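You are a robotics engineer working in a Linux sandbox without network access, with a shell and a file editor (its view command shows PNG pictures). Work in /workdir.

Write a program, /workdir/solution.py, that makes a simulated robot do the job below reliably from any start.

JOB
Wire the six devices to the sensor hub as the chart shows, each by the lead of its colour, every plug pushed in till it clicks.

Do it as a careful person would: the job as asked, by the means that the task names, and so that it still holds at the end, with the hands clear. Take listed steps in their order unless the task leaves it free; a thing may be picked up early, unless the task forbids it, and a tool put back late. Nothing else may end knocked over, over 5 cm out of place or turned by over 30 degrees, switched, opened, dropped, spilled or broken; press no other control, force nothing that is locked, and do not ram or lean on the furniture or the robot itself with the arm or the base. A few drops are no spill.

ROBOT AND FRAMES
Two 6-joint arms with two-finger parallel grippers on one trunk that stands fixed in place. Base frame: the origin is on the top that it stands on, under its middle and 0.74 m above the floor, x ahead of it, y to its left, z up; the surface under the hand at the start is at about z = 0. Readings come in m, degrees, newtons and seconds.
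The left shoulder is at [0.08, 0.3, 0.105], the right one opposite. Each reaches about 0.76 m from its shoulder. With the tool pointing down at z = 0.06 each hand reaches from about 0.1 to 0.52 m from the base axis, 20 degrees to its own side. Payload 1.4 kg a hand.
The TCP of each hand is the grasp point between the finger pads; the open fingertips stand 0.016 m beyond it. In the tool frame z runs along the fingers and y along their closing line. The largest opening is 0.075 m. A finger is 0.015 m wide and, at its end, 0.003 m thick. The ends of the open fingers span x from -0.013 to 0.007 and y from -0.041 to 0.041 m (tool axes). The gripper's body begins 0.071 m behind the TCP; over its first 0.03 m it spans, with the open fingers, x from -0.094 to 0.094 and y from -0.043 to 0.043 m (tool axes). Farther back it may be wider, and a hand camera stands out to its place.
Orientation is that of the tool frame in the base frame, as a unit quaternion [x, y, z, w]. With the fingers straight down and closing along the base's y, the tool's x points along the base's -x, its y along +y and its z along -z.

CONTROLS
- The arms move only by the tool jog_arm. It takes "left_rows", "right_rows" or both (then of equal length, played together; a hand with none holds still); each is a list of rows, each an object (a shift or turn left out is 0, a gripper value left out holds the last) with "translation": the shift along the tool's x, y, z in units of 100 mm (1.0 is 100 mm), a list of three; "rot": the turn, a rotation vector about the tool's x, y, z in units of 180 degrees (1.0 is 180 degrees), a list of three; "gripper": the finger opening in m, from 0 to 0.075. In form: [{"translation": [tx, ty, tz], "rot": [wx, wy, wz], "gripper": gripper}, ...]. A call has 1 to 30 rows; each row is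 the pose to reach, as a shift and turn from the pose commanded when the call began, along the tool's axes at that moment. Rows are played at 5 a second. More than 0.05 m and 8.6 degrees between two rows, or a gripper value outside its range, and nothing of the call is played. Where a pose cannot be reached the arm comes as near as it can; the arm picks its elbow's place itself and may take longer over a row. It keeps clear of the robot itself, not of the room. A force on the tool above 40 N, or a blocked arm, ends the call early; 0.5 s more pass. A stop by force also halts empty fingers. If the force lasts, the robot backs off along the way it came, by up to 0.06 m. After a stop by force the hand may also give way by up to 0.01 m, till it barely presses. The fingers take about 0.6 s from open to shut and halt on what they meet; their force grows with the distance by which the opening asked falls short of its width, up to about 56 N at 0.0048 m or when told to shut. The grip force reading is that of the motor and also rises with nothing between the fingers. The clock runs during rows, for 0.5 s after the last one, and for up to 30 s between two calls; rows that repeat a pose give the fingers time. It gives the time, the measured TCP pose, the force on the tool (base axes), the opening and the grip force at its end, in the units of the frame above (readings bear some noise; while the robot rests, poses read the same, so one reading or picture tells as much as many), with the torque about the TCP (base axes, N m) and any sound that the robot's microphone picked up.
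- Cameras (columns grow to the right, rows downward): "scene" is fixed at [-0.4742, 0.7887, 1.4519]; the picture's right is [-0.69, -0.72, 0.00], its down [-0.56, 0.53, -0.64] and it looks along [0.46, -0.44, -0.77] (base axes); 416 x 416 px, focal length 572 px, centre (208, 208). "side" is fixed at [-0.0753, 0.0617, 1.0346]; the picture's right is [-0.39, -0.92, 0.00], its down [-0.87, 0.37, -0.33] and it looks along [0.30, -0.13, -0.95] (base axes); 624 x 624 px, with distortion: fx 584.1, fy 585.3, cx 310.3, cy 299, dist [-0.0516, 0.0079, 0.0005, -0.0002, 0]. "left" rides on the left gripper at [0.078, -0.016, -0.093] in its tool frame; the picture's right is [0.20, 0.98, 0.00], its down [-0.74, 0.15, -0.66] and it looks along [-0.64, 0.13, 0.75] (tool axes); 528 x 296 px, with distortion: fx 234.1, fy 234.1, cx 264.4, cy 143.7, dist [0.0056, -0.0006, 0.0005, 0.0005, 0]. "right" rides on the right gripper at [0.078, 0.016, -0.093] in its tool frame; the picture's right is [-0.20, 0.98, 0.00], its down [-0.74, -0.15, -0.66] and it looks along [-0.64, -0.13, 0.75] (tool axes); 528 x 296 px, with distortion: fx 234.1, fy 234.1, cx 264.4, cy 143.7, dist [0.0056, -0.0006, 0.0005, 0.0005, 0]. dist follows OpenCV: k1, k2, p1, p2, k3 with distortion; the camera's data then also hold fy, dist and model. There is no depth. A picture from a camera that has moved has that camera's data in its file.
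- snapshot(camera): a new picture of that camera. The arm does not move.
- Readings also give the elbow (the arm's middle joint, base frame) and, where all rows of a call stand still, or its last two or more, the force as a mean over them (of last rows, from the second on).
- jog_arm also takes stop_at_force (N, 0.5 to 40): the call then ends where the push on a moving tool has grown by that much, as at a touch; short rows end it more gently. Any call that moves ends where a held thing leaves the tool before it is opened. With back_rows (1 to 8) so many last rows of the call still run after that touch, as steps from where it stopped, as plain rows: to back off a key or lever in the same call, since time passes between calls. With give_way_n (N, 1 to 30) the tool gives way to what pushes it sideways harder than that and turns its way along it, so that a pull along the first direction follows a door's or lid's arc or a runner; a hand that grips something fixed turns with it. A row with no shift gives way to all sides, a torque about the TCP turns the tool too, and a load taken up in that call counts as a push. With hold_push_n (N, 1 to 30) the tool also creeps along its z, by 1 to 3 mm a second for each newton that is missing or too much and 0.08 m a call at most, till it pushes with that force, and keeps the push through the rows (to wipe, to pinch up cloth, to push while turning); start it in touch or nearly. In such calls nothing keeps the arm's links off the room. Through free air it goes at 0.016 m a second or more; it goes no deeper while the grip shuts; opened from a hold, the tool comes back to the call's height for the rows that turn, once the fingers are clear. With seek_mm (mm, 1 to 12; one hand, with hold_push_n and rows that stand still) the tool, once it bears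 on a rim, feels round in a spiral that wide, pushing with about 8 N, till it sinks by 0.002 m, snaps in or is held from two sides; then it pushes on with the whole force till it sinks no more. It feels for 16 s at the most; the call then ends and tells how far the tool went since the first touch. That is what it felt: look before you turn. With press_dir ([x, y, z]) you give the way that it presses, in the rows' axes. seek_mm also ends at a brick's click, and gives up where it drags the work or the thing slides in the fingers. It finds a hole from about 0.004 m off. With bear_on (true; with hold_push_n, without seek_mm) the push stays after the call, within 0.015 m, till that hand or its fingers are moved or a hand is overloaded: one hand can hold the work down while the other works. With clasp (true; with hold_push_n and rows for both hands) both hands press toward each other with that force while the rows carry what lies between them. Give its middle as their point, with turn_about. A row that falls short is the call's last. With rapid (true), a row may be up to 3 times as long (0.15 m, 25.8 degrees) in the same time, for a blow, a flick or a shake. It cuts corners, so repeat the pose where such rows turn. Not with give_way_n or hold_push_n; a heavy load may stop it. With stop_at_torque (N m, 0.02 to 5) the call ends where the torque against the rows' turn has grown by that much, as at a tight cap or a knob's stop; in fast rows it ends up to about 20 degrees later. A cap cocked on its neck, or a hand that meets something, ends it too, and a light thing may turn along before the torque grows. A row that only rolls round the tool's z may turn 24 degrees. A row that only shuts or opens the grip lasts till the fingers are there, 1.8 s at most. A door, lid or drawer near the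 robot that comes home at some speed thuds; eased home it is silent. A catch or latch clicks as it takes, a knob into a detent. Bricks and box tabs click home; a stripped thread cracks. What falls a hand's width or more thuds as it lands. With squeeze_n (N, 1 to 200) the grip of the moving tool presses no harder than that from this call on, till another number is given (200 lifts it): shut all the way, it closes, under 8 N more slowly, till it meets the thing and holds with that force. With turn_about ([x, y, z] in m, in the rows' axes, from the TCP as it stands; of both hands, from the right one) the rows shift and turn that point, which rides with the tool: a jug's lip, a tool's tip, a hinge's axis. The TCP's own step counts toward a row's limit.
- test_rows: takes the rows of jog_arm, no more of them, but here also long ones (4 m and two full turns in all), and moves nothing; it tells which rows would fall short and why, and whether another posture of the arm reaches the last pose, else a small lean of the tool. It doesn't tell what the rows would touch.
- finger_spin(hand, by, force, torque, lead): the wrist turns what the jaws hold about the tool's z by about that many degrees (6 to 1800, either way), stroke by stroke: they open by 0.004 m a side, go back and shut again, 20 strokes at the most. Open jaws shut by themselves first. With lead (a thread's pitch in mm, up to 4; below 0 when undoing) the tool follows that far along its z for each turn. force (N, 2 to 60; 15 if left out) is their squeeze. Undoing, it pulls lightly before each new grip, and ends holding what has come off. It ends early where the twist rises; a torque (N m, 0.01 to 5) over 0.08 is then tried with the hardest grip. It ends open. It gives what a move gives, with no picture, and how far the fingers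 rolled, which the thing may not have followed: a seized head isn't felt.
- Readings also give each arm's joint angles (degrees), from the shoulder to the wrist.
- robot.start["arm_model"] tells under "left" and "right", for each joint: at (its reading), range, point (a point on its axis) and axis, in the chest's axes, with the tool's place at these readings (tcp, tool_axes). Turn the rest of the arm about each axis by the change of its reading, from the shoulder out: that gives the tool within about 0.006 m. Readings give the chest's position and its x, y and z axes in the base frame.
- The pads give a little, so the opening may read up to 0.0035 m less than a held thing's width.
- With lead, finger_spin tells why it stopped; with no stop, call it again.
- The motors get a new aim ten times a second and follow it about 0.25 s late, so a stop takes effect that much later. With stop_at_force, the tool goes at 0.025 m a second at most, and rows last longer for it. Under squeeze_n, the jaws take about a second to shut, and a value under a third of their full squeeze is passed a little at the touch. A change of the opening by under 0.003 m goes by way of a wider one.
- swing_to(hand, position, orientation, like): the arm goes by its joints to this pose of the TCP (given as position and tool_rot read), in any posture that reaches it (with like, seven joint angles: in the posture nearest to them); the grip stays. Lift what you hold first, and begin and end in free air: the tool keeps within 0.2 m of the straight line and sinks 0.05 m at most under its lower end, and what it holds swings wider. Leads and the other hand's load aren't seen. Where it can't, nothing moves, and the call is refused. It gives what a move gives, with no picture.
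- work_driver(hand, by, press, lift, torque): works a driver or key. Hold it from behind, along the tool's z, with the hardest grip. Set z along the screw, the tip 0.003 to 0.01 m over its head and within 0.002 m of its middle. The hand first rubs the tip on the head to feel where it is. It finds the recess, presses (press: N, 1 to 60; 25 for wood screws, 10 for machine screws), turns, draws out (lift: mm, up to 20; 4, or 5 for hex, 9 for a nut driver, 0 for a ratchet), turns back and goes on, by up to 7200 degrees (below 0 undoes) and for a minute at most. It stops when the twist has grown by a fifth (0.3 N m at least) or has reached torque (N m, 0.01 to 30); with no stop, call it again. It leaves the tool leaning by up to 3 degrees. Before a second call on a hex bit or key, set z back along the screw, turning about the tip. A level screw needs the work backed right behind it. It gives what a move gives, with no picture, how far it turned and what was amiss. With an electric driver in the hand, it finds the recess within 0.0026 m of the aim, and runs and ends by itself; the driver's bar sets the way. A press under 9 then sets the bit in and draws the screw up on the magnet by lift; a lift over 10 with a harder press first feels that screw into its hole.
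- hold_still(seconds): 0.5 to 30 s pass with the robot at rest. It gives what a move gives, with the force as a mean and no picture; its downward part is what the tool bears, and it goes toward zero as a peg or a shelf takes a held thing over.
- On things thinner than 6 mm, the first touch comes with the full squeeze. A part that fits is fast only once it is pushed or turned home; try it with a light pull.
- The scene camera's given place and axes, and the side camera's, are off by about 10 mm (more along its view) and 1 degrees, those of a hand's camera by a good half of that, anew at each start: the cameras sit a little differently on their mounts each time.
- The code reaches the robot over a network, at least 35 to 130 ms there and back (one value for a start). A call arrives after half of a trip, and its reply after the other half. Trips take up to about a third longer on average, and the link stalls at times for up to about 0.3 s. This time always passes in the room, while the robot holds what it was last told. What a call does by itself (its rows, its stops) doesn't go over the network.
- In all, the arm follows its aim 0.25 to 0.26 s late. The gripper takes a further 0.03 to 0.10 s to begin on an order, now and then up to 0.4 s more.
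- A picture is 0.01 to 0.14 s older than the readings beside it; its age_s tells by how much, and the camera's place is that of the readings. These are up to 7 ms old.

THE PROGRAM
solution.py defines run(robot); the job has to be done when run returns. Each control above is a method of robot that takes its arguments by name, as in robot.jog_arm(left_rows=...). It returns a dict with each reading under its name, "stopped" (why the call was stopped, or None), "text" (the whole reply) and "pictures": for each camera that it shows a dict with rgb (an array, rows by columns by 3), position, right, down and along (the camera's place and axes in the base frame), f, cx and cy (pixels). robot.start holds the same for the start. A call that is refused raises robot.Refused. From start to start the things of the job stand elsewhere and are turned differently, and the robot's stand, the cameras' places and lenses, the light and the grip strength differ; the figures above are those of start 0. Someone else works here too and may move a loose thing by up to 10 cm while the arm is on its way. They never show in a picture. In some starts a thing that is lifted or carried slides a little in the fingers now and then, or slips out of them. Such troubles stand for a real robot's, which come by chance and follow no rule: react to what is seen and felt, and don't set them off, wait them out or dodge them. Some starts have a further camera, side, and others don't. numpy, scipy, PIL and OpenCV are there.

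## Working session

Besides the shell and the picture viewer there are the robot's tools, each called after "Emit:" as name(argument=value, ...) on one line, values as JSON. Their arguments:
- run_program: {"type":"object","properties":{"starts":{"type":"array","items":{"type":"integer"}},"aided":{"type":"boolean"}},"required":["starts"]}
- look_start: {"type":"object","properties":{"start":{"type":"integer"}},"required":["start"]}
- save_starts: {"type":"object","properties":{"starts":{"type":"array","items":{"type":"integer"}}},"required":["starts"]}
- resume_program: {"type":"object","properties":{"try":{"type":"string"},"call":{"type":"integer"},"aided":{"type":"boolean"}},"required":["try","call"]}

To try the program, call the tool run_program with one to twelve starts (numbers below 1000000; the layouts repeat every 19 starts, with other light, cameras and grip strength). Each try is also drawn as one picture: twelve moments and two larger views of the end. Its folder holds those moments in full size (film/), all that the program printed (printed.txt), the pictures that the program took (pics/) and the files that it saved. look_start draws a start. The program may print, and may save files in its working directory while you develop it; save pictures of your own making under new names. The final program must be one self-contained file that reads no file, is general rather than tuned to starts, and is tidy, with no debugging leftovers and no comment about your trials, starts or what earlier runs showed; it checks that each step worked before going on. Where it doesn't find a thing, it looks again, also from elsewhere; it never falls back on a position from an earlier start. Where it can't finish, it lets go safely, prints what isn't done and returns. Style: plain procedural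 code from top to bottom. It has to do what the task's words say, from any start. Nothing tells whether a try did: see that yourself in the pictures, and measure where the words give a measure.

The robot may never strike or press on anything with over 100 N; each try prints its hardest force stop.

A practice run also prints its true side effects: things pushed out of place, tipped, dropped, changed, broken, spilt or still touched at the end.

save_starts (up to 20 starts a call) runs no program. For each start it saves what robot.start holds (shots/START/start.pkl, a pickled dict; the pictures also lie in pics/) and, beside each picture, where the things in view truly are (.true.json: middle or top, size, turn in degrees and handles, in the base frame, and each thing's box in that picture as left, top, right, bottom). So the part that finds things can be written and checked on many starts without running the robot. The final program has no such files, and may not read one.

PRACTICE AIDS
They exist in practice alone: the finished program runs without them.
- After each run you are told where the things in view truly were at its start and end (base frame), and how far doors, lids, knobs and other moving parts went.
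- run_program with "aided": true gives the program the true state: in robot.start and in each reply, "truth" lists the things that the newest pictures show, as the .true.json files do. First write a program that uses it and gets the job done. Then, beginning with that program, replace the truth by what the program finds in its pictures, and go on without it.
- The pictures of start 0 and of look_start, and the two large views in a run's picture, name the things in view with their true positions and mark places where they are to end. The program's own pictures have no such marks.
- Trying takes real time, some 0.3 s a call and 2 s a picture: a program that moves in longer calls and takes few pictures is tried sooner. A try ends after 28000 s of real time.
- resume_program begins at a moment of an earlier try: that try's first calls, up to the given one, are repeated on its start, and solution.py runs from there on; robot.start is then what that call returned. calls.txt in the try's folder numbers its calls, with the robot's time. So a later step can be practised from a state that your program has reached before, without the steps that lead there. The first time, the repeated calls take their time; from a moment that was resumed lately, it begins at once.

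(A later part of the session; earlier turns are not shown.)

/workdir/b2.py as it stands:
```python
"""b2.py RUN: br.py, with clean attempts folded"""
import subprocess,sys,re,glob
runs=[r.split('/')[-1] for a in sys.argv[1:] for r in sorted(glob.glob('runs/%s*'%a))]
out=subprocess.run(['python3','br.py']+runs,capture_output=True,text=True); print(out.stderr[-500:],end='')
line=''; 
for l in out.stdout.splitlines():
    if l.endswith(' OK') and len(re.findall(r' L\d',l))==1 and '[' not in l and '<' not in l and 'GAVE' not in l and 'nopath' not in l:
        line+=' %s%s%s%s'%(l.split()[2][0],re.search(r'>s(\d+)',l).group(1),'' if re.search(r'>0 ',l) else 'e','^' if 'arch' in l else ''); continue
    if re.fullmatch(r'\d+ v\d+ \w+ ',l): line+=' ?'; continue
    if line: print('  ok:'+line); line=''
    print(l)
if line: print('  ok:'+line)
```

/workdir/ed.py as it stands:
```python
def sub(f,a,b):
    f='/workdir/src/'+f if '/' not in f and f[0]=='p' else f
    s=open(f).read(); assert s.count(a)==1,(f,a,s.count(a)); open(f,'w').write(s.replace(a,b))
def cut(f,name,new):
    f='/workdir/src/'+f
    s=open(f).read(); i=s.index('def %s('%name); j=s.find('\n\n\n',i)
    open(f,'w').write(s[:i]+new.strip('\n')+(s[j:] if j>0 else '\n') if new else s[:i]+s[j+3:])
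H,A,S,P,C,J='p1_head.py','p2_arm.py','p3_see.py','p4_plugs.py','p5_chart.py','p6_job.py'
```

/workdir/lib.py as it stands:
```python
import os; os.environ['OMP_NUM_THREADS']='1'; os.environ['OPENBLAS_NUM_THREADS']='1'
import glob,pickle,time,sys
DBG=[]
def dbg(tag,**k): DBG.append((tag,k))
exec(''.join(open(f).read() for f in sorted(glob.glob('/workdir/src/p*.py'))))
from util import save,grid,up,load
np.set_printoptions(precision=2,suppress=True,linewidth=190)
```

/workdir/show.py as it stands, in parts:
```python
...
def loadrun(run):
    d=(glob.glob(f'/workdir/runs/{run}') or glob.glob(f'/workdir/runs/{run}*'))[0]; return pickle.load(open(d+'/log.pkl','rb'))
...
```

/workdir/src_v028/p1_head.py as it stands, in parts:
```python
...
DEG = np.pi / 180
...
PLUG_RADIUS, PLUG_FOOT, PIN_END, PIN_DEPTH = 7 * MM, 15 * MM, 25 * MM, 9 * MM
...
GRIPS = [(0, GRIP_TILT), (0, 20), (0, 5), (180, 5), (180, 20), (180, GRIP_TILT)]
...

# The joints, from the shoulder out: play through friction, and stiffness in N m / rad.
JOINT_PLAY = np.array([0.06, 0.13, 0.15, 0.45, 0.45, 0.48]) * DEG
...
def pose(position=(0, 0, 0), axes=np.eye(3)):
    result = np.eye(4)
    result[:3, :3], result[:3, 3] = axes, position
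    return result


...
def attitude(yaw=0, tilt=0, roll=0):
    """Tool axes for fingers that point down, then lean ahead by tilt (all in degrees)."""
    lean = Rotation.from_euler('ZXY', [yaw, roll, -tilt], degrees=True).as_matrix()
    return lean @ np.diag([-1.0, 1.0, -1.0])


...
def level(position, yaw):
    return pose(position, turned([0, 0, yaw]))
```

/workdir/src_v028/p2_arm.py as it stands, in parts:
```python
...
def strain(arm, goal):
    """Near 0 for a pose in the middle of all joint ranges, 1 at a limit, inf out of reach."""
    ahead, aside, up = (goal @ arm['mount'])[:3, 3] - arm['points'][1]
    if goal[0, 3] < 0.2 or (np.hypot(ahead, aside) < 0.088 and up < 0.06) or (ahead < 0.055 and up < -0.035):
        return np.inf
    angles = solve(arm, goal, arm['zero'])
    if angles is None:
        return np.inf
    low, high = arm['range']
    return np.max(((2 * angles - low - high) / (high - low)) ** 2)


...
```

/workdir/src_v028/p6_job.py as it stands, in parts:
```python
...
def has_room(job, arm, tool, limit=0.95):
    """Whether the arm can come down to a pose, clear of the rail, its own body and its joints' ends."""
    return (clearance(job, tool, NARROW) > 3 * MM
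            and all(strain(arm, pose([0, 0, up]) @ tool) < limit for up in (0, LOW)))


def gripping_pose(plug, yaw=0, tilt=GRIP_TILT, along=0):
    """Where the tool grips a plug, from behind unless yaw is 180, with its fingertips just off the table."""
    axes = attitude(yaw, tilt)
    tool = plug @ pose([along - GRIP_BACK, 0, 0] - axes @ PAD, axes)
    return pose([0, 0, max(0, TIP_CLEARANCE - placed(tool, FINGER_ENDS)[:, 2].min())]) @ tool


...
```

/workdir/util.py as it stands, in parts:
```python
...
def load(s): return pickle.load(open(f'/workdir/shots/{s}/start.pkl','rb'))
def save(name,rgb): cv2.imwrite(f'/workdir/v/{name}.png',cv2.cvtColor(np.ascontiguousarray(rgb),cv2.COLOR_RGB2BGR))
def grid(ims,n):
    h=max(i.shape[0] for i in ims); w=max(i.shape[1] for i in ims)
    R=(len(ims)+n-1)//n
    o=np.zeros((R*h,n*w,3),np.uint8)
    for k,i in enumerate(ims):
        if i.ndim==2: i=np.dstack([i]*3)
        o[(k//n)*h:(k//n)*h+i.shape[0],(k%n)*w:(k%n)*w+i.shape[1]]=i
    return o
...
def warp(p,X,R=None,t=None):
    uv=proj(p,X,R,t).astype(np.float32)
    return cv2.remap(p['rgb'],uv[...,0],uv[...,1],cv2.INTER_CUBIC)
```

View /workdir/start0/pics/000_scene.png

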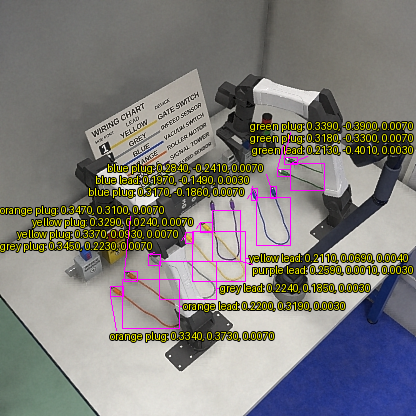

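```bash
cd /workdir; ls runs | tail -15; ls runs/028_start27 | head -20; cat dev_tail.py; cat x3.py; python3 b2.py 028_start27 | sed -E 's/ E[0-9,]+>/ >/; s/drag( -?[0-9]+)+/drag/' | cut -c1-200
```

```text
026_start7
026_start9
027_start12
028_start17
028_start18
028_start19
028_start20
028_start21
028_start22
028_start25
028_start27
028_start29
028_start31
028_start32
028_start35
calls.txt
check.pkl
film
film.png
log.pkl
pics
printed.txt
solution.py


import pickle as _pickle, traceback as _tb, time as _time
_LOG = []
_CHECK = []
_STATE = {'clock': 0, 'truth': None, 'calls': 0}


def dbg(tag, **data):
    import copy
    if tag == 'job':
        _STATE['job'] = data['job']; return
    if tag in ('checkpoint', 'grip'):
        job = _STATE['job']
        rays = {n: a['lens'].pop('rays') for n, a in job['arms'].items()}
        blob = _pickle.dumps(({k: v for k, v in job.items() if k not in ('robot', 'views', 'overview')}, data))
        for n, a in job['arms'].items(): a['lens']['rays'] = rays[n]
        _CHECK.append((tag, _STATE['clock'], _STATE['calls'], blob))
        if tag == 'checkpoint': return
    if tag == 'look':
        v = data.pop('view')
        data.update(arm=v['arm']['name'], png=cv2.imencode('.png', v['rgb'])[1].tobytes(), tool=v['tool'], twists=v['twists'], gap=v['gap'])
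    _LOG.append((tag, _STATE['clock'], _STATE['calls'], copy.deepcopy(data), _STATE['truth']))
    if _STATE['clock'] > _LIMIT and not _STATE.get('over'):
        _STATE['over'] = True
        raise TimeoutError('dev limit')


class _Proxy:
    def __init__(s, robot):
        s.robot = robot; s.start = robot.start; s.Refused = robot.Refused

    def __getattr__(s, name):
        def call(**k):
            r = getattr(s.robot, name)(**k)
            _STATE['calls'] += 1
            _STATE['clock'] = r.get('clock', _STATE['clock']); _STATE['truth'] = r.get('truth')
            extra = {a: b for a, b in r.items() if a not in s.start and not a.startswith(('left', 'right', 'chest', 'clock', 'text', 'pictures')) and 'joints allow' not in a and 'mean' not in a and a not in ('taken', 'truth')}
            if name != 'snapshot':
                _LOG.append(('reply', _STATE['clock'], _STATE['calls'], dict(extra=extra, stopped=r.get('stopped'), **{a: r.get(a) for a in ('left_ft_force', 'right_ft_force', 'left_finger_gap', 'right_finger_gap', 'left_grasp_force', 'right_grasp_force')}), None))
            return r
        return call


_run = run


def run(robot):
    try:
        if _RESUME:
            import base64, zlib
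            job, data = _pickle.loads(zlib.decompress(base64.b64decode(_RESUME[1])))
            _STATE.update(job=job, calls=_RESUME[0], clock=_RESUME[2])
            for a in job['arms'].values():
                m = a['lens']['matrix']
                a['lens'] = make_lens(dict(rgb=np.zeros((296, 528)), f=m[0, 0], fy=m[1, 1], cx=m[0, 2], cy=m[1, 2], dist=a['lens']['distortion']))
            job['robot'] = _Proxy(robot)
            experiment(job, data)
        else:
            _run(_Proxy(robot))
    except Exception:
        print(_tb.format_exc()[-500:] if 'dev limit' not in _tb.format_exc() else 'dev limit')
    job = _STATE.get('job', {})
    _pickle.dump(_CHECK, open('check.pkl', 'wb'))
    print('filled', len(job.get('filled', {})), 'clock', _STATE['clock'])
    _pickle.dump((_LOG, robot.start, {k: v for k, v in job.items() if k not in ('robot', 'sightings', 'views', 'overview')}), open('log.pkl', 'wb'))


def experiment(job, data):
    wire_up(job)


def experiment(job, data):
    job.update(cleared=[], views=[])
    for a in job['arms'].values(): a.update(lift=0)
    job['overview'] = look_down(job, 0.4, 0.4)
    dbg('search', colour='orange', plugs=find_plugs(job, job['overview'], 'orange'))
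    dbg('note', s=str([choose_grip(job, 'orange', p, 6)[1:] for p, m in find_plugs(job, job['overview'], 'orange')]))
    change_ends(job, 'orange')
    job['pops'] = 1
    inspect(job)
    wire_up(job)
== 028_start27  chart 0.21 0.99  plan o2 y3 g4 g0 y1 p7 b9 b5 o6 g10 p11 g8
  ok: o2 y3
124 v26 yell 422,8 y5 m0.01 >s1 l ASIDE hov27 m0.01 p-3/0 >0 G0.4 m0.01 down(356,29,0)
  ok: g4 y1^ p7
264 v44 oran 384,335 y32 m0.01 >s6 l hov45 m0.01 p-2/0 >0 G1.4 m0.03 arch6 A0.2 m0.05 L48:3/6/8 A0.0 m0.05 L50:4/7/16 OK
319 v51 grey 318,112 y-46 m0.03 >s0 l hov52 m0.04 p-1/3 >0 G2.9 m0.24 A3.5 m0.39 L55:-3/-0/2 A0.1 m0.42 L57:-2/2/7/11 OK
  ok: b9
405 v63 blue 398,-166 y-11 m0.01 >s5 l hov64 m0.01 p-3/-1 >-45 drag down(331,-82,0)
  ok: ? b5 g10
513 v76 purp 422,-104 y4 m0.29 >s11 r ASIDE hov77 m0.27 p10 >0 G0.9 m0.20 down(356,-107,0)
  ok: ? ? ? ? ? ? ? ? ? ? ? ? ?
576 v92 gree  NOT FOUND
  ok: ? ? ? ? ? ? ? ? ? ? ? ? ?
624 v106 gree  NOT FOUND >s8 SWAP <pop> work10:-15True A-0.1 m0.10 L108:0/4/11/14 OK
  ok: ? ? ? ? ? ? ? ? ? ? ? ? ?
708 v122 gree  NOT FOUND
  ok: ? ? ? ? ? ? ? ? ? ? ? ? ?
756 v136 gree  NOT FOUND >s10 SWAP <pop> work8:-19True A-1.0 m0.10 L138:-0/2/8/14 OK
798 v139 purp 389,-102 y26 m0.21 >s11 r hov140 m0.22 p0 >0 G0.8 m0.04 arch6 <pop> A0.9 m0.12 L143:3/5/11/15 OK EMPTY7
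  ok: ? ? ? ? ? ?
882 v156 purp 416,-387 y-130 m0.32 NO GRIP
  ok: ? ? ? ? ? ?
909 v163 purp 448,-418 y-38 m0.32 >s7 r hov164 m0.70 p-2
  ok: ? ? ? ? ? ?
939 v171 purp 415,-387 y-130 m0.32
  ok: ? ? ? ? ? ?
969 v178 purp  NO GRIP >s7 SWAP <pop> work11:-19True A-1.8 m0.05 L180:3/6/13 OK
  ok: ? ? p11^ ? ? ? ? ? ? ? ? ? ? ? ? ?
1097 v201 gree  NOT FOUND
  ok: ? ? ? ? ? ? ? ? ? ? ? ? ?
1145 v215 gree  NOT FOUND >s8 SWAP <pop> work10:-15True A0.1 m0.09 L217:-0/4/11 OK
  ok: ? ? ? ? ? ? ? ? ? ? ? ? ?
1225 v231 gree  NOT FOUND
  ok: ? ? ? ? ? ? ? ? ? ? ? ? ?
1273 v245 gree  NOT FOUND >s10 SWAP <pop> work8:-15True <pop> A-2.3 m0.05 L247:2/5/10/15 OK [1353 blocked] work0:19False [1370 blocked] work1:19False work2:19False work3:19False work4:19False work5:19
  ok: ? ? ? ? ?
```

```bash
cd /workdir; cat > r1.py <<'E'
from lib import *
log,start,job=pickle.load(open('runs/028_start27/log.pkl','rb'))
arm=job['arms']['right']
print(arm['points'],arm['range']/DEG,arm['zero']/DEG, job['rail'][:5])
last=[l for l in log if l[4]][-1][4]
for l in log:
    if l[4] and l[0]=='look' and 500<l[1]<640:
        print(l[1],[(t['name'],np.round(t.get('middle',t.get('top')),3).tolist(),t.get('turned',t.get('turn'))) for t in l[4] if 'green' in t['name']])
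E
python3 r1.py | cut -c1-260
```

```text
[[ 0.06 -0.3   0.06]
 [ 0.08 -0.3   0.11]
 [ 0.19 -0.3   0.34]
 [ 0.44 -0.3   0.37]
 [ 0.48 -0.3   0.3 ]
 [ 0.44 -0.3   0.26]] [[-148.  -88.    2.  -88.    2. -118.]
 [ 173.  118.  175.   88.  178.  118.]] [ 0.26 24.82 72.83 81.94 89.46  0.68] [ 0.47 -0.04  0.03 -0.    0.  ]Traceback (most recent call last):
  File "/workdir/r1.py", line 8, in <module>
    print(l[1],[(t['name'],np.round(t.get('middle',t.get('top')),3).tolist(),t.get('turned',t.get('turn'))) for t in l[4] if 'green' in t['name']])
                           ~~~~~~~~^^^^^^^^^^^^^^^^^^^^^^^^^^^^^^^^
    return _wrapfunc(a, 'round', decimals=decimals, out=out)
    return _wrapit(obj, method, *args, **kwds)
    result = getattr(arr, method)(*args, **kwds)
TypeError: unsupported operand type(s) for *: 'NoneType' and 'float'
```

```bash
cd /workdir; cat > r1.py <<'E'
from lib import *
log,start,job=pickle.load(open('runs/028_start27/log.pkl','rb'))
last=[l for l in log if l[4]][-1][4]
print(last[0])
prev=None
for l in log:
    if l[4] and l[0]=='look' and 400<l[1]<900:
        s=[[v for k,v in t.items() if k in('middle','centre','center','position','turn','turned')] for t in l[4] if 'green' in str(t.get('name',t.get('thing')))]
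        if s and s!=prev: print(round(l[1]),s); prev=s
E
python3 r1.py | cut -c1-260; cat br.py | head -30
```

```text
{'name': 'grey lead', 'centre': [0.416, 0.203, 0.038], 'corners': [[0.418, 0.031, 0.033], [0.432, 0.025, 0.033], [0.442, 0.342, 0.041], [0.419, 0.348, 0.032]], 'top_z': 0.053}
405 [[[0.203, -0.311, 0.003]], [[0.33, -0.313, 0.007]], [[0.312, -0.375, 0.007]]]
484 [[[0.205, -0.311, 0.003]], [[0.333, -0.314, 0.008]], [[0.312, -0.375, 0.007]]]
488 [[[0.261, -0.29, 0.016]], [[0.402, -0.285, 0.056]], [[0.327, -0.402, 0.007]]]
495 [[[0.276, -0.326, 0.009]], [[0.438, -0.323, 0.035]], [[0.243, -0.481, 0.007]]]
513 [[[0.27, -0.332, 0.009]], [[0.455, -0.323, 0.034]], [[0.17, -0.483, 0.007]]]
642 [[[0.236, -0.263, 0.017]], [[0.399, -0.181, 0.057]], [[0.184, -0.451, 0.007]]]
648 [[[0.271, -0.229, 0.01]], [[0.438, -0.143, 0.036]], [[0.209, -0.419, 0.007]]]
664 [[[0.281, -0.227, 0.01]], [[0.455, -0.143, 0.034]], [[0.209, -0.415, 0.007]]]
777 [[[0.242, -0.272, 0.016]], [[0.4, -0.285, 0.056]], [[0.211, -0.417, 0.007]]]
782 [[[0.273, -0.296, 0.01]], [[0.438, -0.323, 0.037]], [[0.196, -0.433, 0.007]]]
798 [[[0.283, -0.299, 0.009]], [[0.454, -0.323, 0.034]], [[0.194, -0.435, 0.007]]]
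817 [[[0.283, -0.299, 0.008]], [[0.454, -0.323, 0.034]], [[0.194, -0.435, 0.007]]]
820 [[[0.284, -0.298, 0.008]], [[0.454, -0.323, 0.034]], [[0.194, -0.435, 0.007]]]
840 [[[0.284, -0.299, 0.008]], [[0.454, -0.323, 0.034]], [[0.194, -0.435, 0.007]]]
"""br.py RUN [t0 t1]: one line per attempt"""
from show import *
def near(truth,col,p):
    ts=[t for t in truth or [] if t['name']==col+' plug']
    return min(ts,key=lambda t:np.linalg.norm(t['centre']-p)) if ts else None
def brief(run,t0=0,t1=1e9):
    L,st,job=loadrun(run); col=''; n=-1; out=''; planned=0
    def add(s):
        nonlocal out
        if t0<=t<=t1: out+=s
    for tag,t,c,d,truth in L:
        if tag=='look': n+=1
        col=d.get('colour',col)
        if tag=='search':
            add('\n%.0f v%d %s '%(t,n,col[:4])+'|'.join('%.0f,%.0f y%.0f m%.2f'%(*p[:2,3]*1e3,yaw_of(p)/DEG,m) for p,m in d['plugs']))
        elif tag=='choice': add(' >s%d'%d['socket'])
        elif tag=='hover':
            q=near(truth,col,d['plug'][:3,3]); add(' hov%d m%.2f p%.0f'%(n,d['miss'],np.arcsin(d['plug'][2,0])/DEG)+('/%d'%((q['tilt']-90)*(-1 if abs((q['yaw']+90-yaw_of(d['plug'])/DEG+180)%360-180)>90 else 1)) if q else ''))
        elif tag=='held':
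            if not d.get('carried',d['plug'][2,3]>0.03): add(' G%.1f m%.2f'%((np.linalg.inv(d['guess'])@d['held'])[2,3]*1e3,d['miss']))
            else: add(' A%.1f m%.2f'%((np.linalg.inv(d['guess'])@d['held'])[2,3]*1e3,d['miss']))
        elif tag=='grip' and not d['ok']: add(' NOGRIP %.1f'%(d['gap']*1e3))
        elif tag=='lined': add(' L%d'%n); k=0
        elif tag=='push':
            add(('/' if k else ':%.0f/'%(rd*1e3))+'%.0f'%(d['tip'][0]*1e3)); k=1
        elif tag=='step': rd=d['read']
        elif tag=='pushed' and 'pop' in d['heard']: add(' POP')
        elif tag=='filled': add(' OK')
        elif tag=='no path': add(' nopath%s'%(d['goal'][:3,3]*1e3).round().astype(int).tolist())
        elif tag=='stopped' and not d['why']: add(' GAVE' if d.get('gave_way') else ' REACH')
```

View /workdir/runs/028_start27/film.png

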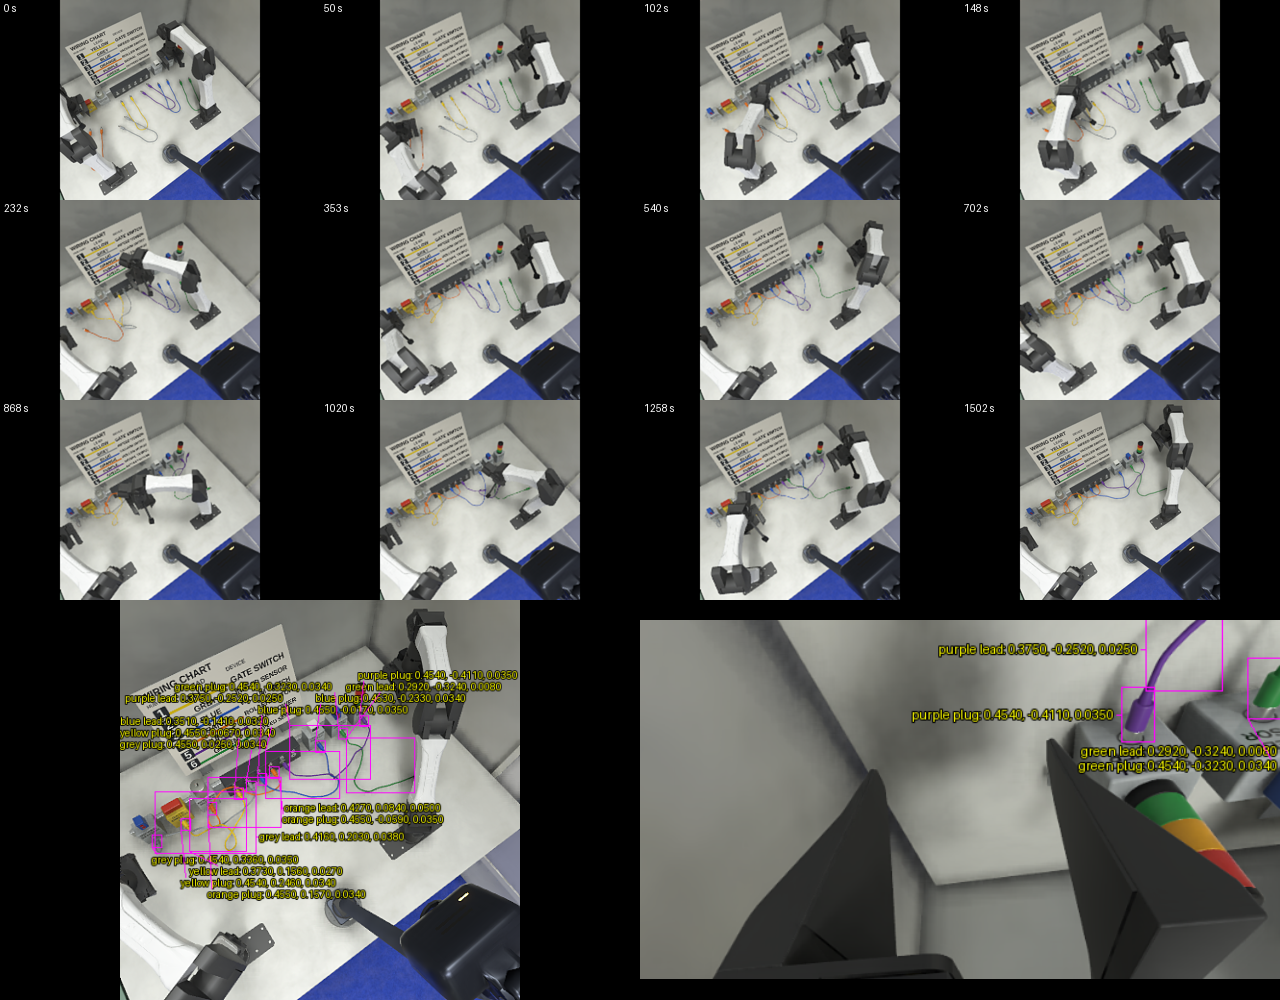

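```bash
cd /workdir; cat > e1.py <<'E'
from ed import *
sub(A,'''    ahead, aside, up = (goal @ arm['mount'])[:3, 3] - arm['points'][1]
    if goal[0, 3] < 0.2 or (np.hypot(ahead, aside) < 0.088 and up < 0.06) or (ahead < 0.055 and up < -0.035):
        return np.inf
''','''    ahead, aside, up = (goal @ arm['mount'])[:3, 3] - arm['points'][1]
    if (goal[0, 3] < 0.08 or np.linalg.norm(goal[:2, 3] - POSTS, axis=1).min() < 0.14
            or (np.hypot(ahead, aside) < 0.088 and up < 0.06) or (ahead < 0.055 and abs(aside) < 0.15 and up < -0.035)):
        return np.inf
''')
sub(H,'''# The joints, from the shoulder out''','''# Where the arms and the mast between them stand.
POSTS = np.array([(0.06, 0.3), (0.03, 0), (0.06, -0.3)])
# The joints, from the shoulder out''')
E
python3 e1.py
cat > r2.py <<'E'
from lib import *
log,start,job=pickle.load(open('runs/028_start27/log.pkl','rb'))
job['filled']={}
arm=job['arms']['right']
print('count of 8 headings with a body grip / with any tail grip')
for x in (0.10,0.13,0.16,0.19,0.22,0.25):
    row=''
    for y in np.arange(-0.62,0.01,0.06):
        n=m=0
        for yaw in range(0,360,45):
            plug=level([x,y,PLUG_RADIUS],yaw*DEG)
            b=any(has_room(job,arm,gripping_pose(plug,*g)) for g in GRIPS)
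            n+=b; m+=b or any(has_room(job,arm,gripping_pose(plug,*g,-0.065)) for g in GRIPS)
        row+=' %d/%d'%(n,m)
    print(x,row)
for y,yaw in ((-0.45,-90),(-0.28,-90),(-0.28,90),(-0.1,90)):
    print(y,yaw,[round(strain(arm,pose([x,y,0.135],attitude(yaw,5))),2) for x in (0.2,0.22,0.24)])
E
time python3 r2.py
```

```text
count of 8 headings with a body grip / with any tail grip
0.1  8/8 8/8 8/8 4/6 0/0 0/0 0/0 0/3 6/6 0/2 0/2
0.13  8/8 8/8 8/8 5/6 0/1 0/0 0/0 0/4 7/7 0/3 0/3
0.16  8/8 8/8 8/8 6/7 0/4 0/0 0/2 3/5 8/8 8/8 1/4
0.19  8/8 8/8 8/8 8/8 4/6 0/4 0/4 6/7 8/8 8/8 8/8
0.22  8/8 8/8 8/8 8/8 7/7 6/7 4/6 7/7 8/8 8/8 8/8
0.25  8/8 8/8 8/8 8/8 8/8 7/7 8/8 8/8 8/8 8/8 8/8
-0.45 -90 [np.float64(0.66), np.float64(0.65), np.float64(0.65)]
-0.28 -90 [np.float64(0.89), np.float64(0.84), np.float64(0.8)]
-0.28 90 [np.float64(0.84), np.float64(0.8), np.float64(0.76)]
-0.1 90 [np.float64(0.63), np.float64(0.63), np.float64(0.63)]
real	0m5.875s
user	0m5.840s
sys	0m0.032s
```

```bash
cd /workdir; python3 b2.py 028_start17 028_start18 028_start19 028_start20 028_start21 028_start22 028_start25 028_start29 028_start31 028_start32 028_start35 | sed -E 's/ E[0-9,]+>/ >/; s/ hov([0-9]+) m[0-9.]+ p[-0-9/]+/ h\1/; s/ [AG]-?[0-9.]+ m[0-9.]+//g' | grep -E "==|SNAG|NOGRIP|NO GRIP|NOT F|SWAP|\[|pop" | cut -c1-170
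```

```text
== 028_start17  chart 0.23 0.97  plan y3 g4 o2 g0 y1 p7 b9 b5 g10 g8 p11 o6
185 v34 grey 383,210 y42 m0.07 >s0 l h35 >0 G0.9 minf SNAGGED NOGRIP 12.4
543 v81 purp 378,-22 y40 m0.01 >s11 r h82 >-45 drag 4 10 NOGRIP 3.2
== 028_start18  chart 0.29 0.98  plan y3 g4 g0 o2 y1 p7 b9 b5 g10 g8 p11 o6
461 v69 oran 450,317 y41 m0.01 >s6 l h70 >-45 drag 4 8 12 NOGRIP 3.0
518 v76 oran 446,311 y32 m0.01 >s6 l h77 >-65 drag 3 7 11 NOGRIP 3.5
536 v78 oran 440,315 y31 m0.01 >s6 l h79 >-30 drag 4 6 8 NOGRIP 2.0
554 v80 oran 432,312 y32 m0.02 >s6 l h81 >-65 drag 3 4 6 8 NOGRIP 3.0
574 v82 oran 429,310 y33 m0.01 >s6 l h83 >-65 drag 4 9 NOGRIP 3.5
592 v84 oran 443,300 y31 m0.02 >s6 l h85 >-30 drag 4 <pop> 3 2 1 2 down(308,62,0) EMPTY1
637 v92 oran 307,63 y-39 m0.01 >s6 l h93 >0 [645 F 40 N] L96:-2/3/10 OK
== 028_start19  chart 0.26 1.00  plan y3 g4 o2 y1 p7 o6 g0 b9 b5 g10 p11 g8
382 v60 blue 178,-368 y-91 m0.01 NO GRIP
== 028_start20  chart 0.24 1.00  plan g0 y3 p7 b9 g10 p11 g4 o2 y1 b5 o6 g8
== 028_start21  chart 0.26 0.99  plan y3 g4 o2 g0 y1 p7 b9 b5 o6 g10 g8 p11
477 v68 purp 357,-116 y-47 m0.01 >s11 r h69 >0 L72:9/13/16 [508 F 40 N]/12 L74:10/12/14 L75:10/12/14 L76:9/12/14 L78:10/13/17 [574 F 41 N]/13 L79:9/12/14 down(398,-413,0)
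752 v98 grey 302,30 y-45 m0.16 >s0 l h99 >-30 NOGRIP 0.0
== 028_start22  chart 0.25 1.00  plan o2 y3 g4 y1 p7 b9 g10 g8 p11 o6 g0 b5
379 v66 purp  [384 blocked (forearm on something outsi] LEANT
395 v69 purp  NOT FOUND
438 v80 purp  [443 blocked (forearm on something outsi] LEANT
454 v83 purp  NOT FOUND >s11 SWAP <pop> work7:-15True L85:4/7/14 [488 F 47 N]/11 OK
498 v87 purp 209,-44 y81 m0.01 >s7 r h88 >0 [508 F 40 N] L91:4/7/14 OK
537 v92 oran 342,412 y35 m0.01 >s6 l h93 >0 [546 F 40 N] arch6 L96:4/7/14 OK
631 v104 blue 391,-257 y-2 m0.01 >s5 r h105 >-65 drag 3 3 3 3 3 down(347,-224,0) [652 F 51 N]
== 028_start25  chart 0.23 0.98  plan y3 g4 o2 g0 y1 p7 b9 b5 o6 g10 g8 p11
119 v26 grey 417,9 y-26 m0.03 >s0 l ASIDE h27 >0 NOGRIP 0.0
213 v38 purp 347,-97 y-21 m0.01|370,-36 y-21 m0.01 >s7 r h39 >-17 drag -0 -1 0 0 0 [232 the held thing left the tool] down(305,-40,0)
== 028_start29  chart 0.28 1.00  plan o2 g0 y3 g4 y1 o6 p7 b9 b5 g10 g8 p11
365 v59 blue 333,-199 y-24 m0.01|300,-262 y-28 m0.01 >s9 r h60 >0 [373 F 40 N] L63:-7/-4/-2 A-0.3 minf L65:-6/-4/-2 L66:-6/-4/-2 L67:-6/-4/-1 L69:-6/-3/-1 L70:-5/-3/-1 do
686 v95 purp 364,-212 y-36 m0.14 >s11 r h96 >42 L99:3/6/13 [719 F 47 N]/9 L101:4/7/12 [737 F 48 N]/8 L102:2/4/7 L103:4/7/12 [767 F 55 N]/8 L105:2/7/12 [784 F 40 N]/8 L106
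== 028_start31  chart 0.22 0.97  plan o2 p7 g10 p11 y3 g4 y1 b5 b9 o6 g0 g8
123 v26 gree 305,-419 y-22 m0.01|330,-358 y-22 m0.01 >s10 r h27 >0 [131 F 40 N] L30:-1/1/8 OK
== 028_start32  chart 0.24 1.00  plan y3 g4 g0 o2 y1 p7 b9 g10 p11 b5 o6 g8
162 v28 grey 421,41 y6 m0.02|388,121 y10 m0.02 >s4 l h29 >-65 drag 5 10 NOGRIP 3.0
230 v36 grey 426,40 y8 m0.01|388,125 y13 m0.02 >s4 l hov37 minf p-5/0 >-65 drag 4 9 NOGRIP 3.3
259 v39 grey 388,127 y15 m0.02|421,41 y146 m0.15 >s4 l(180, 39) h40 >26 [277 F 40 N] NOGRIP 0.0
608 v75 purp 364,-104 y28 m0.08 >s11 r h76 >42 NOGRIP 24.6
627 v77 purp 342,-100 y33 m0.13 >s11 r h78 >-65 [636 F 40 N] drag 3 7 12 NOGRIP 3.3
649 v79 purp 346,-113 y21 m0.07 >s11 r h80 >42 L83:6/12 [682 F 42 N]/9 L85:7/10 [698 F 40 N]/9 L86:6/9/12 [711 F 40 N]/8 L87:7/11 [724 F 40 N]/9 L89:4/9 [740 F 40 N]/8 L9
985 v113 purp 354,-324 y-59 m0.01 >s11 r h114 >0 L117:3/6/12 [1016 F 40 N]/10 L119:2/4/6 L120:3/4/7 L121:4/8/14 OK
== 028_start35  chart 0.16 0.97  plan y3 g4 o2 p7 y1 o6 g0 b9 b5 g10 p11 g8
128 v26 grey 440,224 y21 m0.07 >s0 l ASIDE h27 >0 NOGRIP 23.8
361 v54 grey 406,296 y47 m0.06 >s0 l hov55 minf p0/0 >0 G0.1 minf SNAGGED NOGRIP 12.5
377 v57 grey 405,296 y48 m0.05 >s0 l hov58 minf p-2/0 >-65 drag 2 6 10 NOGRIP 3.0
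398 v59 grey 399,291 y53 m0.09 >s0 l hov60 minf p-1/0 >-30 drag 3 7 11 NOGRIP 2.8
421 v62 grey 405,278 y51 m0.11 >s0 l h63 >-45 drag 4 7 11 NOGRIP 3.0
442 v64 grey 563,484 y23 m0.16 NO GRIP >s0 SWAP <pop> work4:-15True L66:1/5/12 OK
487 v69 grey 396,353 y48 m0.31 >s4 l h70 >0 <pop> L73:6/10/17 OK EMPTY0
544 v80 grey 441,198 y13 m0.17 >s0 l h81 >-30 NOGRIP 0.0
558 v82 grey 445,205 y5 m0.09 >s0 l h83 >-45 drag 5 11 NOGRIP 3.8
581 v86 grey 442,211 y18 m0.22 >s0 l h87 >-65 drag 5 10 NOGRIP 3.6
702 v108 grey 367,236 y74 m0.10 >s0 l hov109 minf p-4/-28 >42 NOGRIP 0.0
725 v110 grey 352,210 y125 m0.16 >s0 l(180, 20) h111 >26 NOGRIP 24.4 >s0 SWAP <pop> work4:-15True L113:3/6/13 OK
774 v114 grey 459,271 y46 m0.27 >s4 l hov115 minf p-1/1 >-65 <pop> NOGRIP 0.0 EMPTY2
837 v125 oran 423,289 y26 m0.03 >s2 l h126 >-65 NOGRIP 0.0
854 v127 oran 413,300 y44 m0.02 >s2 l hov128 minf p-2/0 >-65 drag -0 -0 -1 -0 -1 [878 F 44 N] down(397,206,0)
```

```bash
cd /workdir; sed -n 30,50p br.py; cat > q1.py <<'E'
from show import *
import glob
for d in sorted(glob.glob('runs/02[68]_start*')):
    run=d.split('/')[-1]
    L,st,job=loadrun(run)
    for i,(tag,t,c,x,truth) in enumerate(L):
        if tag=='stopped' and x['why'] and 'block' in x['why']:
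            prev=[l for l in L[:i] if l[0]=='move'][-1]; nxt=[l for l in L[i:] if l[0]=='move'][0]
            print(run,round(t),c,x['why'][:150],'| prev',prev[3]['arm'],prev[3]['goal'][:3,3].round(2),'next',nxt[3]['goal'][:3,3].round(2), job['rail'][:2].round(2))
E
python3 q1.py; grep -n -A1 -E "^ *(2[0-9][0-9]|3[0-9][0-9])\b" runs/028_start22/calls.txt | head -3
```

```text
        elif tag=='stopped' and not d['why']: add(' GAVE' if d.get('gave_way') else ' REACH')
        elif tag=='reply':
            if d['stopped']: add(' [%.0f %s]'%(t,d['stopped'].split('):')[-1].split('(the read')[0].split(';')[0].replace('the force on the tool passed its limit at','F').replace('the arm was ','').strip()[:35]))
            h=d['extra'].get('heard')
            if h and h!='snap': add(' <%s>'%h)
            for e in d['extra']:
                if 'leant' in e: add(' LEANT')
        elif tag=='note': add(' '+d['s'])
        elif tag=='plan' and not planned: planned=1; add(' plan '+' '.join(d['order']))
    print('==',run,out)
if __name__=='__main__':
    a=sys.argv[1:]; ts=[float(x) for x in a if '_' not in x]
    for r in a:
        if '_' in r: brief(r+'/' if False else r,*ts)
026_start10 121 81 stopped in row 1 (left hand): the arm was blocked; the commanded pose is now the measured one | prev left [0.44 0.34 0.05] next [0.42 0.34 0.08] [ 0.47 -0.04]
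028_start22 384 252 stopped in row 8 (right hand): the arm was blocked (forearm on something outside); the commanded pose is now the measured one | prev left [0.27 0.38 0.2 ] next [ 0.35 -0.54  0.14] [0.42 0.02]
028_start22 443 287 stopped in row 9 (right hand): the arm was blocked (forearm on something outside); the commanded pose is now the measured one | prev left [0.27 0.38 0.2 ] next [ 0.35 -0.54  0.14] [0.42 0.02]
028_start27 1353 885 stopped in row 3 (left hand): the arm was blocked; the commanded pose is now the measured one | prev left [0.44 0.34 0.05] next [0.42 0.34 0.08] [ 0.47 -0.04]
028_start27 1370 897 stopped in row 3 (left hand): the arm was blocked; the commanded pose is now the measured one | prev left [0.44 0.25 0.05] next [0.41 0.25 0.08] [ 0.47 -0.04]
200:200 300.0 s jog_arm
201:201 300.1 s snapshot
202:202 304.8 s jog_arm
```

```bash
cd /workdir; cat > q2.py <<'E'
from show import *
import sys
run,t0,t1=sys.argv[1],float(sys.argv[2]),float(sys.argv[3])
L,st,job=loadrun(run)
for i,(tag,t,c,x,truth) in enumerate(L):
    if t0<=t<=t1:
        if tag=='move': print(round(t,1),c,'move',x['arm'],(x['goal'][:3,3]*1e3).round(),'off',(x['off'][:3]*1e3).round(1))
        elif tag=='reply' and (x['stopped'] or x['extra']): print(round(t,1),c,x['stopped'],x['extra'],x['left_ft_force'],x['right_ft_force'])
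        elif tag=='stopped': print('   ',x['text'][-int(sys.argv[4]):] if sys.argv[4:] else '')
        elif tag=='note': print(round(t,1),x['s'])
E
python3 q2.py 028_start22 375 392 | cut -c1-420; python3 q2.py 028_start27 1345 1356 | cut -c1-300; python3 q2.py 026_start10 117 124 | cut -c1-300
```

```text
376.4 247 move left [220. 360. 135.] off [3.1 0.4 1.8]
379.4 249 move left [347. 360. 135.] off [-1.4  0.7 -0.3]
381.6 251 move left [270. 380. 200.] off [-0.8 -0.1  0.7]
383.8 252 stopped in row 8 (right hand): the arm was blocked (forearm on something outside); the commanded pose is now the measured one {'the right forearm leant on something, up to 21 N': '', 'stops so far': 1, 'stopped in row 8 (right hand)': 'the arm was blocked (forearm on something outside); the commanded pose is now the measured one'} [0.6, -0.4, 1.4] [1.0, -0.5, 1.1]
    
386.3 253 None {'stops so far': 1} [0.4, -0.3, -0.1] [-3.8, 3.2, -1.9]
386.3 253 move right [ 347. -540.  135.] off [ 1.5 -1.5 -3.3]
389.8 255 None {'stops so far': 1} [0.0, 0.3, 0.3] [1.6, -0.2, 1.5]
389.8 255 move right [ 270. -380.  200.] off [ 0.9  1.7 -0.8]
1345.2 880 move left [442. 340.  46.] off [-2.5 -0.1 -1.9]
1346.5 881 move left [442. 340.  46.] off [-2.4  0.3 -1.8]
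1352.8 885 stopped in row 3 (left hand): the arm was blocked; the commanded pose is now the measured one {'stops so far': 1, 'stopped in row 3 (left hand)': 'the arm was blocked; the commanded pose is now the measured one'} [-2.8, -1.8, 1.3] [-0.1, -0.6, -0.5]
    
1352.8 work0:19False
1353.8 886 None {'stops so far': 1} [-2.1, 1.1, 0.8] [0.6, -0.3, -1.5]
1355.2 887 None {'stops so far': 1} [2.1, 1.5, 0.5] [0.2, 0.4, 0.1]
120.5 80 None {'heard': 'snap'} [-31.5, 1.4, -1.0] [-0.1, -0.4, -1.6]
121.2 81 stopped in row 1 (left hand): the arm was blocked; the commanded pose is now the measured one {'stops so far': 1, 'stopped in row 1 (left hand)': 'the arm was blocked; the commanded pose is now the measured one'} [-1.4, -0.1, -1.3] [-0.4, 0.2, -0.3]
    
121.2 GAVE
122.2 82 None {'stops so far': 1} [4.8, 2.3, -1.8] [0.3, 0.4, -0.3]
123.3 83 None {'stops so far': 1} [3.2, 0.5, 0.6] [-0.8, 0.3, 0.1]
```

```bash
cd /workdir; ls runs/028_start22/film runs/028_start22/pics | head -30; ls shots; cat util.py | head -30; cat mv.py; python3 q2.py 028_start22 340 378 | cut -c1-200
```

```text
runs/028_start22/film:
00_0s.png
01_25s.png
02_64s.png
03_89s.png
04_132s.png
05_167s.png
06_234s.png
07_291s.png
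08_404s.png
09_503s.png
10_656s.png
11_718s.png

runs/028_start22/pics:
000_left.json
000_left.png
000_right.json
000_right.png
000_scene.json
000_scene.png
000_side.json
000_side.png
005_right.json
005_right.png
007_right.json
007_right.png
010_right.json
010_right.png
012_right.json
0
1
10
11
12
13
14
15
16
17
18
2
3
4
5
6
7
8
9
import pickle, json, numpy as np, cv2, glob, os
def load(s): return pickle.load(open(f'/workdir/shots/{s}/start.pkl','rb'))
def save(name,rgb): cv2.imwrite(f'/workdir/v/{name}.png',cv2.cvtColor(np.ascontiguousarray(rgb),cv2.COLOR_RGB2BGR))
def grid(ims,n):
    h=max(i.shape[0] for i in ims); w=max(i.shape[1] for i in ims)
    R=(len(ims)+n-1)//n
    o=np.zeros((R*h,n*w,3),np.uint8)
    for k,i in enumerate(ims):
        if i.ndim==2: i=np.dstack([i]*3)
        o[(k//n)*h:(k//n)*h+i.shape[0],(k%n)*w:(k%n)*w+i.shape[1]]=i
    return o
def up(i,f): return cv2.resize(i,None,fx=f,fy=f,interpolation=cv2.INTER_CUBIC)
from scipy.spatial.transform import Rotation as Rot
np.set_printoptions(precision=4,suppress=True,linewidth=170)
def camR(p):
    M=np.array([p['right'],p['down'],p['along']]).T
    u,_,v=np.linalg.svd(M); return u@v
def proj(p,X,R=None,t=None):
    R=camR(p) if R is None else R; t=np.array(p['position']) if t is None else t
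    c=(np.asarray(X)-t)@R
    z=np.maximum(c[...,2],1e-3); x=c[...,0]/z; y=c[...,1]/z
    k1,k2,p1,p2,k3=p.get('dist',np.zeros(5)); r2=np.minimum(x*x+y*y,4); s=1+r2*(k1+r2*(k2+r2*k3))
    return np.stack([p['f']*(x*s+2*p1*x*y+p2*(r2+2*x*x))+p['cx'],p.get('fy',p['f'])*(y*s+p1*(r2+2*y*y)+2*p2*x*y)+p['cy']],-1)
def warp(p,X,R=None,t=None):
    uv=proj(p,X,R,t).astype(np.float32)
    return cv2.remap(p['rgb'],uv[...,0],uv[...,1],cv2.INTER_CUBIC)
"""mv.py RUN s:v s:v ...: grid of views from several starts"""
from show import *
a=sys.argv[1:]; ims=[]; C={}
for x in a[1:]:
    s,k=x.split(':')
    if s not in C: C[s]=getviews(a[0]+'_start'+s)[0]
    ims.append(draw(C[s][int(k)],x))
save('t',grid(ims,2 if len(ims)<5 else 3))
342.7 226 move right [250. -16. 135.] off [ 2.   2.2 -0. ]
345.1 228 move right [220.   0. 135.] off [-0.9 -0.8 -2.5]
348.5 230 move right [347.   0. 135.] off [1.3 0.9 2.1]
351.8 232 move right [ 220. -180.  135.] off [-2.  -2.  -0.5]
354.7 234 move right [ 347. -180.  135.] off [ 0.8  0.1 -2.4]
357.4 236 move right [ 270. -380.  200.] off [-1.1  0.3  2.8]
360.2 237 move left [220. 180. 135.] off [ 1.7  0.2 -1.2]
363.4 239 move left [347. 180. 135.] off [-4.3 -0.6 -0.2]
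366.2 241 move left [270. 380. 200.] off [1.5 3.  0.7]
368.4 242 move right [ 220. -360.  135.] off [0.  0.6 0.9]
371.8 244 move right [ 347. -360.  135.] off [-1.1 -1.9  0.3]
374.2 246 move right [ 270. -380.  200.] off [ 3.3  0.4 -0.4]
376.4 247 move left [220. 360. 135.] off [3.1 0.4 1.8]
```

```bash
cd /workdir; python3 - <<'E'
from util import *
ims=[cv2.imread(f)[...,::-1] for f in ['runs/028_start22/pics/000_scene.png','runs/028_start22/pics/000_side.png','runs/028_start22/film/08_404s.png']]
save('t',grid([cv2.resize(i,(520,520)) for i in ims],3))
E
```

```text
(no output)
```

View /workdir/v/t.png

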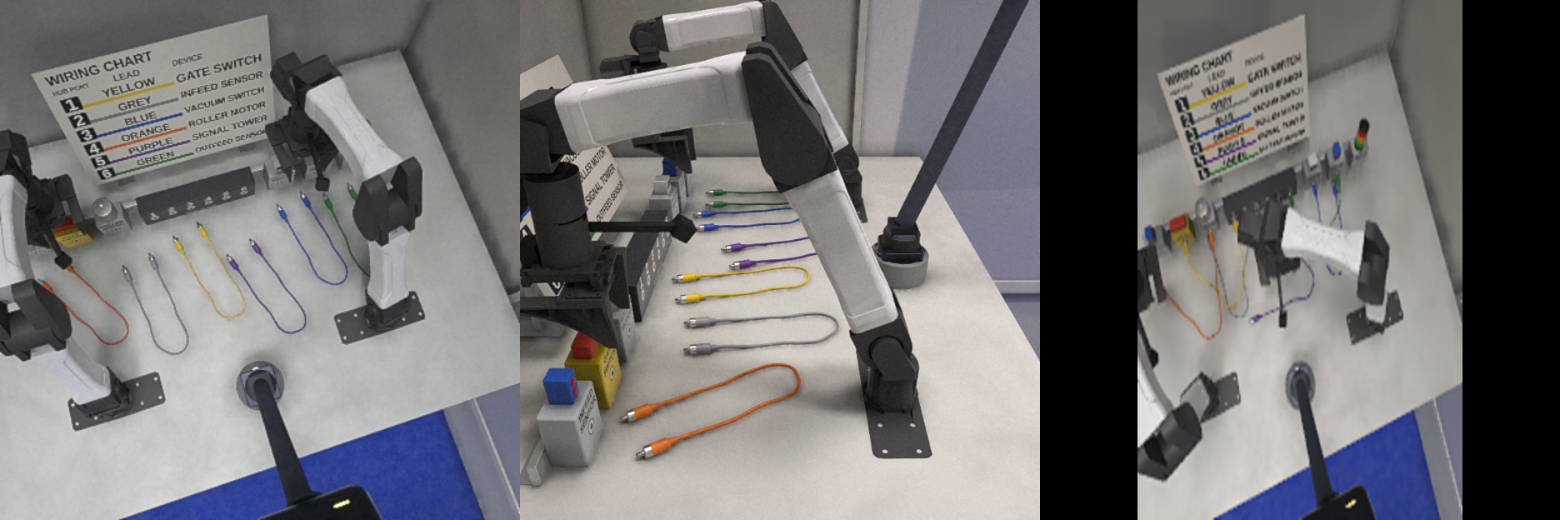

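```bash
cd /workdir; python3 - <<'E'
from util import *
import glob
ims=[]
for s in (22,27,17,18,19,20,21,25):
    p=json.load(open(f'runs/028_start{s}/pics/000_scene.json')); p['rgb']=cv2.imread(f'runs/028_start{s}/pics/000_scene.png')[...,::-1].copy()
    x,y=np.meshgrid(np.arange(0.8,-0.2,-0.004),np.arange(0.85,-0.95,-0.004),indexing='ij')
    im=warp(p,np.dstack([x,y,0*x])).copy()
    for yy in (-0.7,-0.6,0.6,0.7): 
        c=int((0.85-yy)/0.004); im[::4,c]=(255,0,0)
    im[int(0.8/0.004),::4]=(255,0,0)
    cv2.putText(im,str(s),(5,20),0,0.7,(255,255,0),2); ims.append(im)
save('t',grid(ims,3))
E
```

```text
(no output)
```

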